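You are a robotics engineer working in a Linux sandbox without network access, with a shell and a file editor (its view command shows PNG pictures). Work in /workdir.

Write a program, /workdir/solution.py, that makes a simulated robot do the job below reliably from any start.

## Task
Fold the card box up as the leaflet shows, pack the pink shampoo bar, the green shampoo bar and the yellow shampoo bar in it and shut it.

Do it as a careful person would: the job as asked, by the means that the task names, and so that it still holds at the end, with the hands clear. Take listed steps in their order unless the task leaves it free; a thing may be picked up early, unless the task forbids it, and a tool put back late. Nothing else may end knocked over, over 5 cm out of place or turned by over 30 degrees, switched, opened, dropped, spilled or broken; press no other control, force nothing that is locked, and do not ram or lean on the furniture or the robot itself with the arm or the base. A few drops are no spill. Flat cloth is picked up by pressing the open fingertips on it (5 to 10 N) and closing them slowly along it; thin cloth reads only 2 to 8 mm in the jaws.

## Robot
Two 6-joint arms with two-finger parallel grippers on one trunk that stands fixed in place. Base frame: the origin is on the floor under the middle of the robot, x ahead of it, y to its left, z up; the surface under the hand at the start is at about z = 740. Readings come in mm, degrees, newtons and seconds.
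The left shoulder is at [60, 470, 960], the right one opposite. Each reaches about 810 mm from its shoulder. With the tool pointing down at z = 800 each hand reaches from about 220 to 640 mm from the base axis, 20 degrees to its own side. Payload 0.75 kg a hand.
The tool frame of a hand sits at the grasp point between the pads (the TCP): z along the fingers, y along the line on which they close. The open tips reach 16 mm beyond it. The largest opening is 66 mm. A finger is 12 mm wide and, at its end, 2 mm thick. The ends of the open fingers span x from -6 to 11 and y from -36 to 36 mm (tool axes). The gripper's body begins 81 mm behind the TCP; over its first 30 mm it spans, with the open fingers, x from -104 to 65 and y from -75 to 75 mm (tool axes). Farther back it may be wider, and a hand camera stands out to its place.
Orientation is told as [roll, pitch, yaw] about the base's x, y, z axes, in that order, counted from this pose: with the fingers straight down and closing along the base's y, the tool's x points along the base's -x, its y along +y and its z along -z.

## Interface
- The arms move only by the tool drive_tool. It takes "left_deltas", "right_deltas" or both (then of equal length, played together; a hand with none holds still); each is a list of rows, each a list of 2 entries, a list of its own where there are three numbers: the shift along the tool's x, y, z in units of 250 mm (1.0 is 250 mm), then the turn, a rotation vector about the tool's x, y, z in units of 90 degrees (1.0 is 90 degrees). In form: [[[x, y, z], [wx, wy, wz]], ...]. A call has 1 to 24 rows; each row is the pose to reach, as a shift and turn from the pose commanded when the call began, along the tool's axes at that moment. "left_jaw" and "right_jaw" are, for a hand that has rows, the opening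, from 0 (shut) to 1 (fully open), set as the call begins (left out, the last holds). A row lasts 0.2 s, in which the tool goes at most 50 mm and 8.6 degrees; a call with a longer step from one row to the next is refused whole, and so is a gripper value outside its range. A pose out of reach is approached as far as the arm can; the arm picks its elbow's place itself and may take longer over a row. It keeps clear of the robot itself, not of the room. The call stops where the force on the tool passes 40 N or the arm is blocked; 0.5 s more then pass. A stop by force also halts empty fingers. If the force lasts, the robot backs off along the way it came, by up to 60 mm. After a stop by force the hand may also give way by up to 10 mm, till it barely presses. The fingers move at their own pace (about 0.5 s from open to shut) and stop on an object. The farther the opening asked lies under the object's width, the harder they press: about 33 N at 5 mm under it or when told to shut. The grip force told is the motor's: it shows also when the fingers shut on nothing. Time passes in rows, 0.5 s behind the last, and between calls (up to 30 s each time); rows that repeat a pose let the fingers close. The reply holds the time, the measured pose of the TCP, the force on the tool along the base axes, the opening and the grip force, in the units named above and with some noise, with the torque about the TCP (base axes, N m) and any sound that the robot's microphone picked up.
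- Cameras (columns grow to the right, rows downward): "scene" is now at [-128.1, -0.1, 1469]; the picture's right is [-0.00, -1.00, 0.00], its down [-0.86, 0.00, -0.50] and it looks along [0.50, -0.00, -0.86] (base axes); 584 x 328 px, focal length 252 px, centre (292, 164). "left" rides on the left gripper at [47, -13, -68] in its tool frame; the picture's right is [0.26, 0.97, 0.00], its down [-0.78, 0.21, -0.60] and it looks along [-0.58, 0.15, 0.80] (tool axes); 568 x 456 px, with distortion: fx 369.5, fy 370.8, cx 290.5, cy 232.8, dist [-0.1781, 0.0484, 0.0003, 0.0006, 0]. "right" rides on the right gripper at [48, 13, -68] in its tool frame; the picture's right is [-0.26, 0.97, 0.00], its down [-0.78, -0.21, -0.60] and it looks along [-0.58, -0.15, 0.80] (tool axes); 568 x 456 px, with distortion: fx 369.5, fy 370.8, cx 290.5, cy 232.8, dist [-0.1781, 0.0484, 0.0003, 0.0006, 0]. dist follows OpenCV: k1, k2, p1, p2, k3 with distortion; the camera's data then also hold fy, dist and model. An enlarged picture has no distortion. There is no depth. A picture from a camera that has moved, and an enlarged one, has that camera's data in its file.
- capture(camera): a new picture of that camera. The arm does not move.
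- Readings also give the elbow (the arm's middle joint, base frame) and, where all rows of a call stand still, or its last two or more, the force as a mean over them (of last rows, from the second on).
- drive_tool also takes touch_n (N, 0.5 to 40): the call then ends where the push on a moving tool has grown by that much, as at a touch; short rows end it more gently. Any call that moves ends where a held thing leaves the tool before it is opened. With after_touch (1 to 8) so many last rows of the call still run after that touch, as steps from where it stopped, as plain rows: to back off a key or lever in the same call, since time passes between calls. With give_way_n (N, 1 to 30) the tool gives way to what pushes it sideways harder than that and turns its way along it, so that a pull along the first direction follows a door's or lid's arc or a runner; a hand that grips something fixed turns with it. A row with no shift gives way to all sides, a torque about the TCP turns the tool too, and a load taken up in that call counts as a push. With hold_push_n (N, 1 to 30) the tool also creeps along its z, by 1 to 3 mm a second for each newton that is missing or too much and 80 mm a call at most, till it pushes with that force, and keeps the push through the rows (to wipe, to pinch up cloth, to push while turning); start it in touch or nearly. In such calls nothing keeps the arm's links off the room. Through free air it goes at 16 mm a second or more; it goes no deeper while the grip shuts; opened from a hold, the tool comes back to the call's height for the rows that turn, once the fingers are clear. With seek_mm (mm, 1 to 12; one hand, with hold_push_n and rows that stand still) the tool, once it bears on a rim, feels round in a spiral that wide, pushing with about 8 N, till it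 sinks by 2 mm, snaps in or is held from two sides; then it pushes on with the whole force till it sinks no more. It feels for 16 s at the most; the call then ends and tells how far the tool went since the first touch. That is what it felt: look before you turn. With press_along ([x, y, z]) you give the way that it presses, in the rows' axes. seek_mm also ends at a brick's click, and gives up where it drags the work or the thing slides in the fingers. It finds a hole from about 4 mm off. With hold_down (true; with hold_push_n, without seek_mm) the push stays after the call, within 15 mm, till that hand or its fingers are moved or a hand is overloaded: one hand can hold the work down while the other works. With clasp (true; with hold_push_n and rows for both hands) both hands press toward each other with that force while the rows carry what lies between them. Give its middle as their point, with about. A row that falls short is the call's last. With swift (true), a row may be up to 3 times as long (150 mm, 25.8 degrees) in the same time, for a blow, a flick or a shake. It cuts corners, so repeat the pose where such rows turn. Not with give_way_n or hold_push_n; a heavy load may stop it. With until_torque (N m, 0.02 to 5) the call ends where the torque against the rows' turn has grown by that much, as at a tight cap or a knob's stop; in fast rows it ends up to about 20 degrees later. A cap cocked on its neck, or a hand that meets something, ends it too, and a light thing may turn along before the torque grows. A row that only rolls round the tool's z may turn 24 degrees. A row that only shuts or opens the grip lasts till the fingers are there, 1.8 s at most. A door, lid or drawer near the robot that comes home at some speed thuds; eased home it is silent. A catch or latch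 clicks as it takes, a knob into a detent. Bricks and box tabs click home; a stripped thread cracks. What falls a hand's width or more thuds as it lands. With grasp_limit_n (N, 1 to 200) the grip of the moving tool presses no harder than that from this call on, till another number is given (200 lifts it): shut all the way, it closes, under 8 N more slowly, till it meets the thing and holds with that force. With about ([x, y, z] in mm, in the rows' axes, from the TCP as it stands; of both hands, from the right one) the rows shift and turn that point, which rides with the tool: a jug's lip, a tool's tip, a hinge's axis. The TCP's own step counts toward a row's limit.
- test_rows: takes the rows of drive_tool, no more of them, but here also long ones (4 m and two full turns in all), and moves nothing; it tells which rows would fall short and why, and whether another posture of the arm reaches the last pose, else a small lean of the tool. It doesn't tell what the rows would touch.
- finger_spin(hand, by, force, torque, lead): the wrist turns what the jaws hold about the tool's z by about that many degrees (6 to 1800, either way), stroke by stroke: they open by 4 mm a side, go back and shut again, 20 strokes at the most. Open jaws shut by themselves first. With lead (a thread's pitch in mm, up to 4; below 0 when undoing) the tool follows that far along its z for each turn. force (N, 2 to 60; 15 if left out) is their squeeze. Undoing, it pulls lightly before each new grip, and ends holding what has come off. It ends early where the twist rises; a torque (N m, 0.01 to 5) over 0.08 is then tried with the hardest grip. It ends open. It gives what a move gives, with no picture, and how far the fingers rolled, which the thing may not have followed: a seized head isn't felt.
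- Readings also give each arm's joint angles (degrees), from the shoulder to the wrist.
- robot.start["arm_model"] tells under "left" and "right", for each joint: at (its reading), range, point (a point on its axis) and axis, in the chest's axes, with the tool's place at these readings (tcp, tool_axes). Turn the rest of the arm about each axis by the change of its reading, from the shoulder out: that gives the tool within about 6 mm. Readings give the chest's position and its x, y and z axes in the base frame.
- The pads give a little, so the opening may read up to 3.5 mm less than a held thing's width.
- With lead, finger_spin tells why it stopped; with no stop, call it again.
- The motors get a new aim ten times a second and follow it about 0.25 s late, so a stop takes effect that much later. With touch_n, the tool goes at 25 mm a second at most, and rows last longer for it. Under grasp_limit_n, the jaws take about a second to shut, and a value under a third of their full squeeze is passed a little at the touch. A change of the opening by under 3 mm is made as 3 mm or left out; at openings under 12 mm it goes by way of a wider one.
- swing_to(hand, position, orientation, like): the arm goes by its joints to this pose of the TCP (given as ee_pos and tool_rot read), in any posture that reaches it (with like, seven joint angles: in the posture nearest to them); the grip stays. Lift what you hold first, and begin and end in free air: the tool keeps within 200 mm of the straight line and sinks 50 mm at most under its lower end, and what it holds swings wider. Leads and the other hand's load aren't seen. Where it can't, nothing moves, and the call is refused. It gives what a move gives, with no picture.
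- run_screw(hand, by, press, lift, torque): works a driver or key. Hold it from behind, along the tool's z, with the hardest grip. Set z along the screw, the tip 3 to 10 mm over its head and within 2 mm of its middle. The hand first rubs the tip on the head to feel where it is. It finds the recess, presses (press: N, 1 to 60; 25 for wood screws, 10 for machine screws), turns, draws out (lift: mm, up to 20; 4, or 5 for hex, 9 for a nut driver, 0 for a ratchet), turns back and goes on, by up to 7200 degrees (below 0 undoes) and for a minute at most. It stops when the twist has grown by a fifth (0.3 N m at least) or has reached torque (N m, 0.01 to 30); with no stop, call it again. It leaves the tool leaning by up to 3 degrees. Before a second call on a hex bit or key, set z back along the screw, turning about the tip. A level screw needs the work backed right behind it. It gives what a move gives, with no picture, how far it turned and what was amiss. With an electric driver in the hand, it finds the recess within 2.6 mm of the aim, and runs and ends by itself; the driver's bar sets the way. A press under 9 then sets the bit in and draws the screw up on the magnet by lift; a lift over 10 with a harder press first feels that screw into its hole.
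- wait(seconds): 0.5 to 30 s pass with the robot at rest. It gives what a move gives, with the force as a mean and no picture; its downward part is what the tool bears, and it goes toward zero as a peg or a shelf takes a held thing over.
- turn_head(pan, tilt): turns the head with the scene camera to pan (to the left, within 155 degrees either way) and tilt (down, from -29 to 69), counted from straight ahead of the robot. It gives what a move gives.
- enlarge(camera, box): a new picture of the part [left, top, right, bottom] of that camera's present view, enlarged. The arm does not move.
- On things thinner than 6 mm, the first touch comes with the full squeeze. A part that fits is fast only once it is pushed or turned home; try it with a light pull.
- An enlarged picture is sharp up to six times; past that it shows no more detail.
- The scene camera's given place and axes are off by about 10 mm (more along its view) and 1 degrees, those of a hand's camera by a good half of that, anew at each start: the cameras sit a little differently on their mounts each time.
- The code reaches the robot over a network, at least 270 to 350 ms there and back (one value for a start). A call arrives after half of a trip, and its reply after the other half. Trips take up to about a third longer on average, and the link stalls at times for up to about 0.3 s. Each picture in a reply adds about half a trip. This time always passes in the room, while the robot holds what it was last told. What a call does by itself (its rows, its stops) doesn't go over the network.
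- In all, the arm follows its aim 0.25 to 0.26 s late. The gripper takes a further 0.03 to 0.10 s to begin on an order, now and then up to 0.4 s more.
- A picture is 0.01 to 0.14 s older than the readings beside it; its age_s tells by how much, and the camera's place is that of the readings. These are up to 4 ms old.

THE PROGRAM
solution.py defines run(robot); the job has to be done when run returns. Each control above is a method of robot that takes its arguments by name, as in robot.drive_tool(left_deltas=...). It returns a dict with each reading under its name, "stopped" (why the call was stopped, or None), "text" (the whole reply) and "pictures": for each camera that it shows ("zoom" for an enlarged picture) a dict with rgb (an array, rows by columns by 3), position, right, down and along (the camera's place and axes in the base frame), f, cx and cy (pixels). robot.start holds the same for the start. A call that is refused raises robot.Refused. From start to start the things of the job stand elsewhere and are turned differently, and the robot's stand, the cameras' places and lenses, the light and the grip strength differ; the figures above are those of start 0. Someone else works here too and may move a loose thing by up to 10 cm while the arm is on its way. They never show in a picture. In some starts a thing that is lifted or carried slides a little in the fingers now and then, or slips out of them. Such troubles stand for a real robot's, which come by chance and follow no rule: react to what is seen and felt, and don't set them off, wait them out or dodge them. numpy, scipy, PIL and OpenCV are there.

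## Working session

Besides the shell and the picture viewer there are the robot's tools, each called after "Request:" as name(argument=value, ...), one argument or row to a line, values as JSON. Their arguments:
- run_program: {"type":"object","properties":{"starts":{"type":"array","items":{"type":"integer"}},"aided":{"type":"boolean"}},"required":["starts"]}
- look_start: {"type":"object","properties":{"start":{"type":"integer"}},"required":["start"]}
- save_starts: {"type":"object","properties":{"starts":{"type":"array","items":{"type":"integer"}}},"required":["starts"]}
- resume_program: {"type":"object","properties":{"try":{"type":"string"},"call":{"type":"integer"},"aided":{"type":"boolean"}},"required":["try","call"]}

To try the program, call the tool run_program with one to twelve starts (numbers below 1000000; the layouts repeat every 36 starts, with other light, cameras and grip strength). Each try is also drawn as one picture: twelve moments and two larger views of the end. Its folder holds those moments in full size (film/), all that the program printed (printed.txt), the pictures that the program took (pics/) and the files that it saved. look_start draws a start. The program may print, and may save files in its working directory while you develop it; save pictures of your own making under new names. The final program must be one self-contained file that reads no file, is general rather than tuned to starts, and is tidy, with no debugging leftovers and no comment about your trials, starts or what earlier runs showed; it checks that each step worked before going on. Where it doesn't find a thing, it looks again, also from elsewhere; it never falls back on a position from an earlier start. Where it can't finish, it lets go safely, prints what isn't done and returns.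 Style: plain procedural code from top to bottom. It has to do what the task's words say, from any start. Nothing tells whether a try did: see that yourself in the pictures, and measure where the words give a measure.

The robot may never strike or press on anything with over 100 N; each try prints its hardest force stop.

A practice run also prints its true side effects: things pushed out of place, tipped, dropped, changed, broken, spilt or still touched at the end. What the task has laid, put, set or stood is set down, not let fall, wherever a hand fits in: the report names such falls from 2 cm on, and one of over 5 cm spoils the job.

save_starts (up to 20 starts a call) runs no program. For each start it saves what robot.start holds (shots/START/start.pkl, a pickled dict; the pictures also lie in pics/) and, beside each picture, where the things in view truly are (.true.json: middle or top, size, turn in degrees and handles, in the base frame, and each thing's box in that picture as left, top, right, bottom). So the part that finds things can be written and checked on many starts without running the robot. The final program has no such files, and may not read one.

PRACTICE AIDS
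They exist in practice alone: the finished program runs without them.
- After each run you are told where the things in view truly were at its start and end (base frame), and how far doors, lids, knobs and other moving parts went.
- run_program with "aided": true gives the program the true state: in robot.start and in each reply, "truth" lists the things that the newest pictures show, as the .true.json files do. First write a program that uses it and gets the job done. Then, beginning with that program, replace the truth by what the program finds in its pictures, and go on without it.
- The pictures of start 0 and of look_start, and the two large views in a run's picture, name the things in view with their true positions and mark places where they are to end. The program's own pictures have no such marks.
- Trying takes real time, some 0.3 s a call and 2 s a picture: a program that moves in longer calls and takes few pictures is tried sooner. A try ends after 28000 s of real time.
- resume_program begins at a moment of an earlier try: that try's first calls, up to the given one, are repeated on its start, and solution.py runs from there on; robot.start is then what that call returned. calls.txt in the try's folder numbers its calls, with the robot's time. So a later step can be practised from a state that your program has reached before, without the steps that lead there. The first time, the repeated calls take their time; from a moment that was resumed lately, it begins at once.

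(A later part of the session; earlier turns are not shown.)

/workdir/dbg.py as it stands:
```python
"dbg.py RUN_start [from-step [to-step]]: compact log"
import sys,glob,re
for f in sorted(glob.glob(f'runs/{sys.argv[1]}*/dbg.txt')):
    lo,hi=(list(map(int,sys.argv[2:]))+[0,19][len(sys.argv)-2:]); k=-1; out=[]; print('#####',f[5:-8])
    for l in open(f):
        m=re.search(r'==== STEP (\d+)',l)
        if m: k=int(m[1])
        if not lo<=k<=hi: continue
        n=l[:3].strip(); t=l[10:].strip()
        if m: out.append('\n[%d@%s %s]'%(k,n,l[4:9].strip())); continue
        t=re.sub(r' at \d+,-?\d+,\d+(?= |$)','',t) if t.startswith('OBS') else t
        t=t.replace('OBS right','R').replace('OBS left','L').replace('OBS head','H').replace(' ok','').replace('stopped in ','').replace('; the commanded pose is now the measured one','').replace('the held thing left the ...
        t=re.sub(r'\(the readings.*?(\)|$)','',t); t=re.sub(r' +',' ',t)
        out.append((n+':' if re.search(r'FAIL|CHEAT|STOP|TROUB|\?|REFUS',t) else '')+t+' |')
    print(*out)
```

```bash
cd /workdir; wc -l src/*.py; cat src/5_front.py
```

```text
  338 src/1_arm.py
  342 src/2_sight.py
  252 src/3_look.py
  379 src/4_fold.py
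  247 src/5_front.py
  302 src/6_pack.py
  131 src/7_run.py
  100 src/dev.py
   13 src/x1.py
    3 src/x2.py
 2107 total


# ---------------------------------------------------------------- the front wall and its roll-over

ROLLED = dict(front=89, top=82, inner=97)


def hook_angle():
    return box.angle['top'] + box.angle['inner']


def scoop(crease, angle, radius, tilt, opening, push):
    """The outer fingertip under a panel at this angle, pushing it on."""
    return (*outer_tip(crease, *HINGE + turned(angle, radius, -CARD / 2), tilt, opening),
            force(crease, *turned(angle, 0, push)))


def bend_hook():
    """Bend the inner wall up against the front wall, so that it will fold inward later."""
    def left_crease():
        return crease_at('left', 25, -118, (0, -1), (1, 0))

    look()
    poses = [('left', outer_tip(left_crease(), x, z, -42, 26)) for x, z in ((60, 4), (-10, 45))]
    bring((372, -215), stroke_poses(0, -120, (0, -1), 45, 30) + poses, [WHOLE, (-30, 70, -190, -150, 0),
                                                                   (-50, 100, -240, -150, 12)])
    for _ in range(7):
        if hook_angle() > 8.5:
            break
        expect(sweep('top', -2, 50))
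        stroke(crease_at('right', 0, -120, (0, -1)), 45, hook_angle(), 30, 0)
        look_at_crease(0, -120, (0, -1))
    else:
        raise Trouble('the inner wall does not lift')
    if hook_angle() < 55:
        lean_on('right', (-15, -94), (0, -1), 38, 15)
        seen_from_hand('left', (25, -120, 10), tilted(left_crease(), -42))
        crease = left_crease()
        expect(sweep('top', 0, 96))
        travel('left', outer_tip(crease, 60, 70, -42, 26), jaw=26, grasp_limit_n=200)
        drive('left', [outer_tip(crease, x, 4, -42, 26) for x in (60, 36)])
        drive('left', [scoop(crease, angle, 36, -42, 26, 6) for angle in np.linspace(12, 128, 13)], hold=16)
        drive('left', [outer_tip(crease, x, z, -42, 26) for x, z in ((-10, 45), (20, 55), (60, 70))])
        park('left')
        rise('right', 70)
        look_at_crease(0, -120, (0, -1))
    if hook_angle() < 55:
        raise Trouble('the inner wall does not stay bent')


def hook_pinch(crease, wall, hook, radius=24):
    """The pose that pinches the bent inner wall, which points this way, with the front wall at an angle."""
    return inner_tip(crease, *HINGE + turned(wall, 45.1) + turned(hook, radius), hook - 90, 0)


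def stand_front_wall(crease):
    """Get a fingertip under the front wall and push it upright.  Returns the push that this takes."""
    wall, hook = box.angle['front'], hook_angle()
    if wall < 11:
        travel('left', hook_pinch(crease, wall, wall + hook, 85), jaw=34, grasp_limit_n=200)
        go('left', hook_pinch(crease, wall, wall + hook))
        grip('left', 0, 4)
        drive('left', [hook_pinch(crease, a, hook + 30 * a / 45) for a in np.linspace(0, 45, 8)[1:]],
              push=4 * UP, hold=15)
        go('left', hook_pinch(crease, 20, hook + 15))
        grip('left', OPEN)
        wall = 13
    else:
        travel('left', outer_tip(crease, 62, 90, -20, OPEN), jaw=OPEN, grasp_limit_n=200)
    x, z = np.maximum(HINGE + turned(wall - 12, 36), 5)
    drive('left', [outer_tip(crease, 62, z + 20, -20, OPEN), outer_tip(crease, 54, z, -38, OPEN),
                   outer_tip(crease, x, z, -38, OPEN)])
    drive('left', [scoop(crease, a, 33, -38, OPEN, 6) for a in np.linspace(wall + 5, 90, 10)], hold=1)
    push = 6
    for _ in range(3):
        short = tip_place(crease, 1)[0] - CARD / 2
        if short < 1:
            break
        push = min(14, push + max(1.5, .8 * short))
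        go('left', outer_tip(crease, 1.5, 34.5, -38, OPEN), push=force(crease, -push, 0), still=True, hold=1)
    return push


def roll_over(crease, push):
    """With the outer tip against the upright wall, fold the inner wall down with the inner tip and
    squeeze the two together, rocking the hand until the tabs are in their slots."""
    go('left', outer_tip(crease, 1.5, 34, -50, OPEN), push=force(crease, -push, 0))
    go('left', outer_tip(crease, 1.5, 34, -50, 48), push=force(crease, -push, 0), jaw=48, hold=1)
    for bend, z, inward, down in ((80, 32, .8 * push, 2), (95, 31, .6 * push, 4), (110, 29, 3, 7)):
        flat = 6.8 * (bend > 90)
        gap = vec(1.5, z) - (-flat, 46.6) - turned(90 + bend, 37 - flat, -CARD / 2)
        opening = np.hypot(*gap)
        go('left', outer_tip(crease, 1.5, z, heading(gap), opening), push=force(crease, -inward, -down),
           jaw=opening, hold=1, turn=4)
    go('left', outer_tip(crease, 1.5, 26, -2, opening), push=force(crease, -2, -12), hold=1, turn=4)
    closing = ((24, 0, 35), (21, 2, 31), (18, 3, 27), (16, 4, 23), (14, 5, 20))
    drive('left', [outer_tip(crease, 1.5, *step) for step in closing], jaw=0, grasp_limit_n=7, push=-12 * UP, hold=4)
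    z = tip_place(crease, 1)[1]
    go('left', outer_tip(crease, 1.5, z, 5, 18), jaw=0, grasp_limit_n=200, push=-6 * UP, hold=3)
    for _ in range(4):
        opening = max(10, width('left') - 5)
        go('left', outer_tip(crease, 1.5, z, -9, opening), turn=3, hold=1)
        go('left', outer_tip(crease, 1.5, z, 6, opening), turn=3, hold=1, push=-4 * UP)
        if width('left') < 11:
            break
    for x, opening in ((6, 22), (15, 50)):
        go('left', outer_tip(crease, x, 18, 6 - opening / 12, opening), jaw=opening, hold=1)
    go('left', outer_tip(crease, 15, 80, -10, 50))


def front_is_rolled():
    if rig.clicks >= 2:
        expect([ROLLED])
    look()
    return box.angle['front'] > 83 and hook_angle() > 165


def roll_front():
    """The right hand holds the base while the left one stands the front wall up and rolls it over."""
    def left_crease():
        return crease_at('left', 15, -71.5, (0, -1), (1, 0))

    if front_is_rolled():
        return
    poses = [('left', outer_tip(left_crease(), *step)) for step in ((1.5, 6, 6, 22), (54, 5, -38, OPEN))]
    poses.append(('right', inner_tip(crease_at('right', -15, 40, (0, -1)), 0, CARD, 30, 0)))
    bring((350, -95), poses, [(-102, 102, -128, 290, 0), (-102, 102, -140, 0, 12), (-15, 45, -138, 0, 0),
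                              (-20, 50, -182, 0, 12)])
    lean_on('right', (-15, 40), (0, -1), 30, 16)
    seen_from_hand('left', (15, -100, 20), tilted(left_crease(), -20))
    crease = left_crease()
    expect([dict(front=wall, top=top, inner=inner) for wall in range(0, 85, 4)
            for top, inner in ((65, 3), (80, 10), (85, 35), (85, 65))] + [ROLLED])
    roll_over(crease, stand_front_wall(crease))
    park('left')
    rise('right', 90)
    if not front_is_rolled():
        raise Trouble('the tabs are not in their slots')


# ---------------------------------------------------------------- wings, flap and back wall

def fold_wing(s):
    """With the lid still flat on the table, fold one of its wings square."""
    look()
    bring((390 + 20 * s, -115 + 25 * s), stroke_poses(92.3 * s, 196, (s, 0), 35.7, 36), [BUILT])
    fold_up(('wing', s), 92.3 * s, 196, (s, 0), 35.7, 87, 36, 4)


def lift_flap():
    """Lift the flap just enough to take it by its faces; it has to keep its spring."""
    look()
    bring((385, -110), stroke_poses(0, 249.6, (0, 1), 36.7, 30), [BUILT])
    fold_up('flap', 0, 249.6, (0, 1), 36.7, 37, 30, 0)


def front_crease():
    return crease_at('left', 0, -68, (0, -1), (1, 0))


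def lid_crease():
    return crease_at('right', 0, 71.5, (0, 1))


def pin_front(over):
    """Hold the box down by its front wall, with the left hand leaning out of the lid's way.  The tip
    stands on the wall, or reaches this far over it so that the finger bears with its back."""
    seen_from_hand('left', (0, -40, 30), tilted(front_crease(), -40))
    crease, z = front_crease(), 48 - over / 4
    travel('left', outer_tip(crease, 0, 110, -46, 9), jaw=9, grasp_limit_n=200)
    go('left', outer_tip(crease, -over, z + 7, -46, 9), step=15)
    press('left', outer_tip(crease, -over, z, -46, 9), 9)
    if tip_place(crease, 1)[1] < z - 4 - over / 4:
        raise Trouble('the top of the front wall was missed')
    return crease


def unpin_front(crease):
    drive('left', [outer_tip(crease, x, z, -42, width('left')) for x, z in ((8, 57), (80, 95))])


def flap_pinch(crease, back, flap, radius=22, lid=0):
    """The pose that pinches the flap, which points this way, with the back wall at an angle."""
    at = HINGE + turned(back, 45.1) + turned(back + lid, 133) + turned(flap, radius)
    return inner_tip(crease, *at, flap - 90, 0)


def behind_lid(crease, back, lid, push=2, radius=116, opening=OPEN, tilt=-42):
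    """The outer fingertip on the outside of the lid, pushing it shut."""
    at = HINGE + turned(back, 45.1) + turned(back + lid, radius, -CARD / 2)
    return (*outer_tip(crease, *at, tilt, opening), force(crease, *turned(back + lid, 0, push)))


def astride_flap(crease, angle):
    """A straight way in behind a lid at this angle for the open fingers, one on either side of the flap."""
    p, R, _ = behind_lid(crease, angle - 12, 0)
    return [(p - 95 * R[:, 2], R), (p, R)]


def packing_poses():
    """The poses of packing and shutting that ask most of the arms."""
    poses = [('left', bar_pose(u - 8, lean, height)) for u, lean in zip(SLOTS, (14, 26, 32)) for height in (0, 60)]
    return poses + [('left', outer_tip(front_crease(), 0, 48, -29, 9)),
                    ('right', behind_lid(lid_crease(), 90, 80, 0, 80, 0, -46)[:2])]


def bring_to_pack(*more):
    bring((max(330, job.near + 70), -60), packing_poses() + list(more), [BUILT, (-40, 40, -100, 0, 12)])


def keep_in_reach():
    """Look at the built box, and fetch it back if it has been pushed too far."""
    look()
    if min(leeway(hand, *goal) for hand, goal in packing_poses()) < 0:
        bring_to_pack()


def raise_back_wall():
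    """Bend the flap, lift the lid by it and push the back wall upright.  It springs half way back,
    which leaves the box open for packing."""
    look()
    bring_to_pack(('right', flap_pinch(lid_crease(), 0, 40)), ('right', flap_pinch(lid_crease(), 66, 133)))
    back, lid = box.angle['back'], box.angle['lid']
    if back > 33:
        return
    pin, crease, flap = pin_front(15), lid_crease(), back + lid + box.angle['flap']
    expect([dict(back=a, lid=b, flap=c) for a in range(0, 60, 2) for b in (0, 28) for c in (50, 61)])
    travel('right', flap_pinch(crease, back, flap, 80, lid), jaw=34, grasp_limit_n=200)
    go('right', flap_pinch(crease, back, flap, lid=lid))
    grip('right', 0, 4)
    if width('right') < 1:
        raise Trouble('the flap was missed')
    drive('right', [flap_pinch(crease, back, a) for a in np.linspace(flap, min(133, back + 122), 9)[1:]], hold=8)
    go('right', flap_pinch(crease, back, back + 90))
    drive('right', [flap_pinch(crease, a, 67 + a) for a in np.linspace(back, 66, 9)], hold=10)
    drive('right', [flap_pinch(crease, a, 67 + a) for a in (52, 34)])
    grip('right', OPEN)
    rise('right', 45)
    upright = [behind_lid(crease, a, 10) for a in range(30, 91, 10)] + [behind_lid(crease, 90, 15)]
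    drive('right', astride_flap(crease, 28) + upright, hold=10)
    drive('right', [behind_lid(crease, a, 5) for a in range(80, 29, -10)] + astride_flap(crease, 37)[::-1])
    rise('left', 8)
    unpin_front(pin)
    park('left')
    look()
    if box.angle['back'] < 24:
        raise Trouble('the back wall did not rise')
```

```bash
cd /workdir; export OMP_NUM_THREADS=1 OPENBLAS_NUM_THREADS=1; python3 dbg.py 089_start34 9 9 | head -80; grep -E "TROUBLE|STOP" runs/089_*/dbg.txt | head -40
```

```text
##### 089_start34

[9@657 1547s] H -4 -3 1.5 | > carry 180 [330. -60. 740.] | H -2 -2 0.5 | > pin_front 15 | L -4 -4 0.6 F 89/52 T 82/60 I 97/56 | 691:H FAIL -15 619 1.6 F 89/41 T 82/58 I 97/56 B 0/42? L 0/2? P 66/nan? | 692:H FAIL -15 619 1.6 F 89/41 T 82/58 I 97/56 B 0/42? L 0/2? P 66/nan? | 693:H FAIL -15 619 1.6 F 89/41 T 82/58 I 97/56 B 0/42? L 0/2? P 66/nan? | 693:TROUBLE the box is not seen as it should be ['raise_back_wall:1556', 'look:927'] | > let_go | 
[9@695 1640s] 696:H FAIL -20 620 1.6 F 89/41 T 82/58 I 97/56 B 0/42? L 0/2? P 66/nan? | 697:H FAIL -20 620 1.6 F 89/41 T 82/58 I 97/56 B 0/42? L 0/2? P 66/nan? | 698:H FAIL -20 620 1.6 F 89/41 T 82/58 I 97/56 B 0/42? L 0/2? P 66/nan? | 698:TROUBLE the box is not seen as it should be ['raise_back_wall:1532', 'look:927'] | > let_go | 
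[9@700 1646s] 701:H FAIL -24 620 1.6 F 89/41 T 82/58 I 97/56 B 0/42? L 0/2? P 66/nan? | 702:H FAIL -24 620 1.6 F 89/41 T 82/58 I 97/56 B 0/42? L 0/2? P 66/nan? | 703:H FAIL -24 620 1.6 F 89/41 T 82/58 I 97/56 B 0/42? L 0/2? P 66/nan? | 703:TROUBLE the box is not seen as it should be ['raise_back_wall:1532', 'look:927'] | > let_go | 
[9@706 1654s] 707:H FAIL -28 620 1.6 F 89/41 T 82/58 I 97/56 B 0/42? L 0/2? P 66/nan? | 708:H FAIL -28 620 1.6 F 89/41 T 82/58 I 97/56 B 0/42? L 0/2? P 66/nan? | 709:H FAIL -28 620 1.6 F 89/41 T 82/58 I 97/56 B 0/42? L 0/2? P 66/nan? | 709:TROUBLE the box is not seen as it should be ['raise_back_wall:1532', 'look:927'] | > let_go | END F 41 T 58 I 56 B 42 L 2 P 61 s+ 88 w+ 93 f+ 88 b+ 90 s- 87 w- 95 f- 88 b- 90 |
runs/089_start2/dbg.txt:184  422s    STOP stopped in row 2 (right hand): the held thing left the tool; the commanded pose is now the measured one
runs/089_start2/dbg.txt:186  424s    STOP stopped in row 1 (right hand): the held thing left the tool; the commanded pose is now the measured one
runs/089_start20/dbg.txt:195  465s    STOP stopped in row 2 (right hand): the held thing left the tool; the commanded pose is now the measured one
runs/089_start22/dbg.txt:227  498s    STOP stopped in row 2 (right hand): the held thing left the tool; the commanded pose is now the measured one
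runs/089_start22/dbg.txt:403  918s    STOP stopped in row 4 (left hand): the held thing left the tool; the commanded pose is now the measured one
runs/089_start25/dbg.txt:112  260s    STOP stopped in row 2 (right hand): the held thing left the tool; the commanded pose is now the measured one
runs/089_start28/dbg.txt:214  498s    STOP stopped in row 2 (right hand): the held thing left the tool; the commanded pose is now the measured one
runs/089_start33/dbg.txt:105  238s    STOP stopped in row 2 (right hand): the held thing left the tool; the commanded pose is now the measured one
runs/089_start34/dbg.txt:693 1633s TROUBLE the box is not seen as it should be ['raise_back_wall:1556', 'look:927']
runs/089_start34/dbg.txt:698 1640s TROUBLE the box is not seen as it should be ['raise_back_wall:1532', 'look:927']
runs/089_start34/dbg.txt:703 1646s TROUBLE the box is not seen as it should be ['raise_back_wall:1532', 'look:927']
runs/089_start34/dbg.txt:709 1654s TROUBLE the box is not seen as it should be ['raise_back_wall:1532', 'look:927']
runs/089_start5/dbg.txt:130  305s    STOP stopped in row 2 (right hand): the held thing left the tool; the commanded pose is now the measured one
```

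```bash
cd /workdir; export OMP_NUM_THREADS=1 OPENBLAS_NUM_THREADS=1; python3 mv.py 089_start34 666 692 F T I B L P box; cat mv.py | head -60
```

```text
666 r look:925         tip   22  409 275.5 err   2  -1  1.5 w 65.9 f  0 F nan T nan I nan B 0 L 0 P 67 box -1 6 0 t0
668 l look_from:902    tip  109 -105 146.9 err  -0  -2 -2.0 w 65.9 f  0 F 52 T 60 I 56 B 0 L nan P nan box 2 2 -1 t0
670 l pin_front:1481   tip   -1  -64 113.6 err  -1   0  0.4 w  8.6 f  0 F 52 T 60 I 56 B 0 L nan P nan box 4 4 -1 t0
671 l pin_front:1482   tip   -3  -50  56.9 err  -3   0  2.4 w  8.3 f  0 F 53 T 61 I 57 B 0 L nan P nan box 4 4 -1 t0
672 l pin_front:1483   tip   -3  -49  52.5 err  -3   1  4.9 w  6.6 f  0 F 55 T 58 I 64 B -0 L nan P nan box 4 4 -1 t0
673 r raise_back_:1539 tip    2  285  74.8 err   2   2  0.5 w 33.9 f  0 F 55 T 58 I 64 B nan L 0 P 67 box 4 4 -1 t0
674 r raise_back_:1540 tip    5  260  19.8 err   5   2 -1.7 w 33.9 f  0 F 55 T 58 I 64 B nan L 0 P 67 box 4 4 -1 t0
675 r raise_back_:1541 tip    4  259  19.3 err   4   0 -2.2 w  1.9 f 24 F 55 T 58 I 64 B nan L -0 P 65 box 4 4 -1 t0
676 r raise_back_:1544 tip   -0  241  20.8 err  -1   3  0.7 w  1.9 f 24 F 56 T 58 I 64 B nan L 1 P 121 box 3 4 -1 t0
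677 r raise_back_:1545 tip   -0  251  25.7 err   0   2  2.2 w  1.9 f 24 F 56 T 58 I 64 B nan L 1 P 88 box 3 3 -1 t0
679 r raise_back_:1546 tip   -0  129 181.9 err  -0   1  1.7 w  1.9 f 24 F 57 T 55 I 67 B nan L 12 P 63 box 3 3 -1 t0
680 r raise_back_:1547 tip   -1  214 125.3 err  -1  -1  2.7 w  1.9 f 24 F 58 T 55 I 67 B nan L 2 P 65 box 3 3 -1 t0
681 r raise_back_:1548 tip    1  215 124.6 err   1   0  2.0 w 65.9 f  0 F 58 T 55 I 67 B nan L -0 P 65 box 3 3 -1 t0
682 r raise_back_:1549 tip    3  218 171.9 err   2   3  2.2 w 65.9 f  0 F 58 T 55 I 67 B nan L -0 P 65 box 3 3 -1 t0
684 r raise_back_:1551 tip    2   18 179.7 err   2  -1 -1.4 w 65.9 f  0 F 58 T 55 I 68 B nan L 15 P 65 box 3 2 -1 t0
685 r raise_back_:1552 tip    1  259 163.6 err   1   2  2.7 w 65.9 f  0 F 58 T 54 I 68 B nan L 1 P 61 box 4 2 -1 t0
686 l raise_back_:1553 tip   -4  -46  60.3 err  -1   2  1.7 w  8.6 f  0 F 58 T 55 I 67 B nan L 1 P 61 box 2 1 -1 t4
687 l unpin_front:1490 tip    1 -143  99.1 err   1   2  1.2 w  8.6 f  0 F 55 T 56 I 66 B 36 L nan P 61 box 6 -114 -1 t23
688 l raise_back_:1555 tip   -8 -135 207.6 err   3  -1 -5.4 w  8.6 f  0 F 41 T 52 I 50 B 41 L nan P 61 box -23 -141 -1 t53
689 l raise_back_:1555 tip   19 -531 273.6 err  -0   1 -0.4 w 65.9 f  0 F 41 T 58 I 56 B 42 L 2 P nan box 15 -619 -2 t90
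690 r look:925         tip   30  410 276.5 err   2   2  2.5 w 65.9 f  0 F 41 T 58 I 56 B 42 L 2 P nan box 15 -619 -2 t90
"mv.py RUN n0 n1 [names]: moves with tip place in the true box frame"
from vt import *
SN={'front':'F','top':'T','inner':'I','back':'B','lid':'L','flap':'P'}
for s in (1,-1): SN.update({(k,s):v+'+-'[s<0] for k,v in (('side','s'),('wing','w'),('front ear','f'),('back ear','b'))})
L=pickle.load(open(sorted(glob.glob(f'runs/{sys.argv[1]}*'),key=len)[0]+'/log.pkl','rb')); a,b=map(int,sys.argv[2:4]); want=sys.argv[4:]
for e in L:
    if e['kind']=='move' and a<=e['n']<=b:
        p,R=forward(e['hand'],e['read']+e['offset'])[:2]; B=rot(UP*e['est'][1]); tip=(p+TIP*R[:,2]-e['est'][0])@B; err=(p-e['aim'][0])@B
        s='%d %s %-16s tip %4.0f %4.0f %5.1f err %3.0f %3.0f %4.1f w %4.1f f %2.0f'%(e['n'],e['hand'][0],e['who'].split(':')[0][:11]+':'+e['who'].split(':')[-1],*tip,*err,e['w'],e['f'])
        for n in NAMES[1:]:
            if SN[n] in want: s+=' %s %.0f'%(SN[n],e['now'].get(TN[n],np.nan))
        if 'box' in want and e['box']: s+=' box %.0f %.0f %.0f'%(*((vec(*e['box']['centre'])-e['est'][0])@B)[:2],wrap(e['box']['yaw']-e['est'][1]))+' t%d'%e['box']['tilt']
        if 'bar' in want and e['bars']:
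            t=min(e['bars'],key=lambda t:np.linalg.norm(t['centre']-p)); s+=' bar-tip %s tilt %s'%((((t['centre']-p-TIP*R[:,2])@B).round()),t.get('tilt'))
        print(s)
```

```bash
cd /workdir; cat src/1_arm.py
```

```text
"""Fold the card box as its leaflet shows, pack the three shampoo bars in it and shut it.

Lengths are in mm, angles in degrees and forces in newtons.  A pose is (position, rotation matrix).
The box frame lies in the middle of the base on the table: u runs along the front wall, v toward
the lid and z up.
"""
import itertools
import warnings
from types import SimpleNamespace

import cv2
import numpy as np
from scipy.optimize import least_squares
from scipy.spatial.transform import Rotation


class Trouble(Exception):
    """A step did not go as planned."""


# ---------------------------------------------------------------- vectors and rotations

UP = np.array([0., 0., 1.])
DOWN = np.diag([-1., 1., -1.])
HALF_TURN = np.diag([-1., -1., 1.])
TABLE = 740.


def vec(*values):
    return np.array(values, float)


def unit(v):
    return np.asarray(v, float) / np.linalg.norm(v)


def sin(a):
    return np.sin(np.radians(a))


def cos(a):
    return np.cos(np.radians(a))


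def heading(d):
    return np.degrees(np.arctan2(d[1], d[0]))


def wrap(a):
    return (a + 180) % 360 - 180


def rot(w):
    """Matrix of a rotation vector."""
    return cv2.Rodrigues(np.radians(np.asarray(w, float)))[0]


def rotvec(R):
    return np.degrees(Rotation.from_matrix(R).as_rotvec())


def axes(z, y):
    """Tool axes with the fingers along z, closing as nearly along y as can be."""
    z = unit(z)
    y = unit(y - z * (y @ z))
    return np.column_stack([np.cross(y, z), y, z])


def between(a, b, step, turn):
    """Evenly spaced poses that lead from a to b."""
    w = rotvec(b[1] @ a[1].T)
    n = int(np.ceil(max(np.linalg.norm(b[0] - a[0]) / step, np.linalg.norm(w) / turn, 1e-6)))
    return [(a[0] + (b[0] - a[0]) * k / n, rot(w * k / n) @ a[1]) for k in range(1, n + 1)]


# ---------------------------------------------------------------- arm model

HANDS = ('left', 'right')
SIGN = {'left': 1, 'right': -1}
SHOULDER = {hand: vec(60, 470 * SIGN[hand], 960) for hand in HANDS}
PARK = {hand: SHOULDER[hand] + (250, 0, 70) for hand in HANDS}
JOINT_LOW = vec(-175, -104, 2, -175, -105, -175)
JOINT_HIGH = vec(175, 70, 178, 175, 126, 175)
FRICTION = vec(.22, .75, .55, .25, .22, .3)
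STIFFNESS = vec(80, 200, 240, 55, 110, 20)
LAST_LINK = np.array([[0, 0, 1.], [0, 1, 0], [-1, 0, 0]])
TIP = 16.
OPEN = 66.


def forward(hand, q):
    """Pose of the TCP, and a point on each joint's axis with its direction."""
    s = SIGN[hand]
    joint_axes = np.array([[0, 0, -s], [0, 1, 0], [0, 1, 0], [-s, 0, 0], [0, 1, 0], [-s, 0, 0]])
    links = [SHOULDER[hand], (0, 0, 0), (59.55, 0, 300), (0, 0, 0), (300, 0, 0), (0, 0, 0)]
    p, R, points, directions = np.zeros(3), np.eye(3), [], []
    for link, axis, angle in zip(links, joint_axes, q - vec(0, 0, 90, 0, 0, 0)):
        p = p + R @ link
        points.append(p)
        directions.append(R @ axis)
        R = R @ rot(axis * angle)
    return p + R[:, 0] * 199.7, R @ LAST_LINK, np.array(points), np.array(directions)


def inverse(hand, p, R):
    """Joint angles with the wrist bent down, or None where the arm is too short."""
    s = SIGN[hand]
    wrist = p - R[:, 2] * 199.7 - SHOULDER[hand]
    upper, d = np.hypot(59.55, 300), np.linalg.norm(wrist)
    if not 60 < d < upper + 299.5:
        return None
    swing, rise = heading(wrist), np.degrees(np.arcsin(wrist[2] / d))
    high = rise + np.degrees(np.arccos((upper ** 2 + d * d - 9e4) / (2 * upper * d)))
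    low = rise - np.degrees(np.arccos((9e4 + d * d - upper ** 2) / (600 * d)))
    rest = (rot(UP * swing) @ rot((0, -low, 0))).T @ R @ LAST_LINK.T
    a, b, c = Rotation.from_matrix(rest).as_euler('XYX', degrees=True)
    return vec(-s * swing, 78.773 - high, 11.227 + high - low, -s * a, b, -s * c)


def nearest_joints(hand, p, R, q):
    """Joint angles for a pose, found from a posture close to it."""
    for _ in range(25):
        at, facing, points, directions = forward(hand, q)
        error = np.r_[p - at, 200 * np.radians(rotvec(R @ facing.T))]
        if np.abs(error).max() < .02:
            break
        J = np.vstack([np.cross(directions, at - points).T, 200 * directions.T])
        q = q + np.degrees(np.linalg.solve(J.T @ J + 25 * np.eye(6), J.T @ error))
    return q


def leeway(hand, p, R):
    """Degrees left to the nearest joint limit; below zero where the pose is out of reach."""
    q = inverse(hand, p, R)
    if q is None:
        return -99.
    return min((q - arms[hand].offset - JOINT_LOW).min(), (JOINT_HIGH + arms[hand].offset - q).min())


def comfortable(hand, p, R):
    """Whether a pose is well within reach, with a bent wrist and the gripper clear of the robot's plate."""
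    q = inverse(hand, p, R)
    body = p + np.array([(0, 75, -96), (0, -75, -96), (65, 0, -81), (-65, 0, -81), (0, 48, -35), (0, -48, -35)]) @ R.T
    return (q is not None and np.all((q > JOINT_LOW + 3)[:5] & (q < JOINT_HIGH - 3)[:5]) and q[4] > 13
            and np.all((body[:, 0] > 188) | (body[:, 2] > 880))
            and all(np.linalg.norm(p[:2] - at[:2]) > 25 or abs(p[2] - at[2]) > 80 for at in arms[hand].barred))


def lead(hand, q, way, push):
    """How far the soft joints' command must lead them: for weight, friction and a push of the tips."""
    p, R, points, directions = forward(hand, q)

    def torque(at, force):
        return np.cross(directions, (at - points) / 1000) @ force

    elbow, wrist, gripper = (torque(at, -9.81 * UP) for at in (points[2], points[4], p - R @ (15, 0, 110)))
    sag = (vec(0, .144, 0, 0, 0, 0) * elbow + vec(0, .072, .09, 0, 0, 0) * wrist
           + vec(0, .104, .13, .585, .052, 0) * gripper)
    return FRICTION * way - sag + np.degrees(torque(p + TIP * R[:, 2], push) / STIFFNESS)


# ---------------------------------------------------------------- readings and motion

rig = SimpleNamespace(robot=None, reading={}, clicks=0, last=None, scene=None, scene_pose=None)
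arms = {hand: SimpleNamespace(offset=np.zeros(6), mount=np.zeros(6), sent=None, aim=None, q=None,
                              way=np.zeros(6), stopped=False, barred=[]) for hand in HANDS}
NO_PUSH = np.zeros(3)


def call(control, **arguments):
    """Use one of the robot's controls and keep what it reads."""
    try:
        reply = getattr(rig.robot, control)(**arguments)
    except rig.robot.Refused as refusal:
        raise Trouble(f'{control} was refused: {refusal}') from None
    rig.reading.update(reply)
    rig.clicks += sum(line.count('click') for line in reply['text'].splitlines() if 'heard' in line)
    return reply


def read_pose(hand):
    turned = Rotation.from_euler('xyz', rig.reading[hand + '_tool_rot'], degrees=True)
    return vec(*rig.reading[hand + '_ee_pos']), turned.as_matrix() @ DOWN


def read_joints(hand):
    return nearest_joints(hand, *read_pose(hand), np.delete(rig.reading[hand + '_joint angles'], 2))


def pose(hand):
    """Where the TCP truly is, after calibration."""
    return forward(hand, read_joints(hand) + arms[hand].offset)[:2]


def width(hand):
    return rig.reading[hand + '_width']


def fingertip(hand, side=0):
    p, R = pose(hand)
    return p + R @ (0, side * width(hand) / 2, TIP)


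def tips_at(point, R, side=0, opening=0):
    """The pose that puts one fingertip (side 1 or -1), or the middle between both, on a point."""
    return point - R @ (0, side * opening / 2, TIP), R


def restart(hand, sent):
    """Go on from where the hand is now."""
    arm = arms[hand]
    arm.sent, arm.aim, arm.q, arm.way = sent, pose(hand), read_joints(hand) + arm.offset, np.zeros(6)


def settle(hand):
    """Send a known pose, since rows count from the last one sent.  Only for a hand in free air."""
    p, R = read_pose(hand)
    p = p + 15 * UP
    angles = Rotation.from_matrix(R @ DOWN).as_euler('xyz', degrees=True)
    call('swing_to', hand=hand, position=p.tolist(), orientation=angles.tolist())
    arms[hand].stopped = False
    restart(hand, (p, R))


def plan_rows(hand, path, push, step, turn, still):
    """The commands that lead the true TCP along a path, each with the state that it leaves."""
    arm = arms[hand]
    sent, aim, q, way, rows = arm.sent, arm.aim, arm.q, arm.way, []
    for point in path:
        for aim in between(aim, point, step, turn):
            if leeway(hand, *aim) <= 0:
                raise Trouble(f'the {hand} hand does not reach {aim[0].round()}')
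            goal = inverse(hand, *aim)
            if goal[4] < 12 or abs(goal[3] - q[3]) > 60:
                goal = nearest_joints(hand, *aim, q)
            way = way / 2 if still else np.clip(way + (goal - q) * 4, -1, 1)
            q = goal
            ahead = lead(hand, q, way, point[2] if len(point) > 2 else push)
            for sent in between(sent, forward(hand, q - arm.offset + ahead), 48, 8.4):
                rows.append((sent, aim, q, way))
    return rows


def send(hand, poses, **options):
    """Command up to 24 poses.  Returns why the call was stopped, if it was; the commands of both
    hands are then their measured poses."""
    p, R = arms[hand].sent
    options[hand + '_deltas'] = [[((at - p) @ R / 250).tolist(), (rotvec(R.T @ facing) / 90).tolist()]
                                 for at, facing in poses]
    reply = call('drive_tool', **options)
    arms[hand].sent = poses[-1]
    stopped = reply['stopped'] or next((key for key in reply if 'out of reach' in key), None)
    for each in HANDS if stopped else ():
        p, R = read_pose(each)
        arms[each].sent, arms[each].stopped = (p + 2 * UP, R), True
    return stopped


def drive(hand, path, jaw=None, push=NO_PUSH, hold=0, step=30, turn=6, still=False, **options):
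    """Move through poses; a third entry of a pose, or push, is the force that the tips exert."""
    arm, other, rig.last = arms[hand], HANDS[hand == 'left'], hand
    rows = plan_rows(hand, path, push, step, turn, still)
    rows += rows[-1:] * hold
    if jaw is not None:
        options[hand + '_jaw'] = float(np.clip(jaw / OPEN, 0, 1))
    while rows:
        holding = arms[other].sent
        stopped = send(hand, [sent for sent, *_ in rows[:24]], **options)
        if not stopped:
            _, arm.aim, arm.q, arm.way = rows[:24][-1]
            rows = rows[24:]
        elif 'left the tool' in stopped:
            # Sprung card that eases in the jaws ends a call as a lost load would; the path goes on.
            if not parked(other):
                send(other, between(arms[other].sent, holding, 4, 2))
            done = max(1, int(stopped.split('row ')[1].split()[0]) - 1)
            last = rows[done - 1]
            rows = [(sent, *last[1:]) for sent in between(arm.sent, last[0], 48, 8.4)] + rows[done:]
        else:
            if 'out of reach' in stopped:
                arm.barred.append(rows[:24][-1][1][0])
            for each in HANDS:
                restart(each, arms[each].sent)
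            raise Trouble(f'the {hand} hand was stopped: {stopped}')


def go(hand, goal, **options):
    drive(hand, [goal], **options)


def grip(hand, opening, rows=3, **options):
    go(hand, arms[hand].aim, jaw=opening, hold=rows - 1, **options)


def within_reach(hand, p, R):
    """A pose, drawn toward the shoulder as far as need be."""
    inward = unit((SHOULDER[hand] - p) * (1, 1, 0))
    return next((p + inward * d for d in range(0, 100, 4) if leeway(hand, p + inward * d, R) > .5), p), R


def rise(hand, by):
    go(hand, within_reach(hand, pose(hand)[0] + by * UP, arms[hand].aim[1]))


def press(hand, goal, force):
    """Land on something and build the push up gently."""
    p, R = goal
    ramp = [(p, R, -UP * f) for f in np.linspace(0, force, 6)[1:]]
    drive(hand, [(p + 1.5 * UP, R)] + ramp, hold=1, still=True)


def travel(hand, goal, **options):
    """A long move by the joints that never sinks under its lower end."""
    if leeway(hand, *goal) <= 0:
        raise Trouble(f'the {hand} hand does not reach {goal[0].round()}')
    if arms[hand].stopped and parked(hand):
        settle(hand)
    start, end = arms[hand].q, inverse(hand, *goal)
    poses = [forward(hand, q)[:2] for q in np.linspace(start, end, int(np.abs(end - start).max() / 3) + 2)]
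    floor = min(poses[0][0][2], goal[0][2])
    poses = [(vec(p[0], p[1], max(p[2], floor)), R) for p, R in poses]
    path = poses[:1]
    for here, ahead in zip(poses[1:], poses[2:]):
        if len(between(path[-1], ahead, 38, 7.2)) > 1:
            path.append(here)
    drive(hand, path[1:] + poses[-1:], step=40, turn=7.5, **options)


def parked(hand):
    return np.linalg.norm(arms[hand].aim[0] - PARK[hand]) < 30


def park(hand):
    """Wait high in front of the shoulder, clear of the other hand and of the head's view."""
    if arms[hand].aim[0][2] < TABLE + 150:
        travel(hand, forward(hand, arms[hand].q - vec(0, 14, 0, 0, 0, 0))[:2])
    if not parked(hand):
        travel(hand, (PARK[hand], DOWN), jaw=OPEN, grasp_limit_n=200)
```

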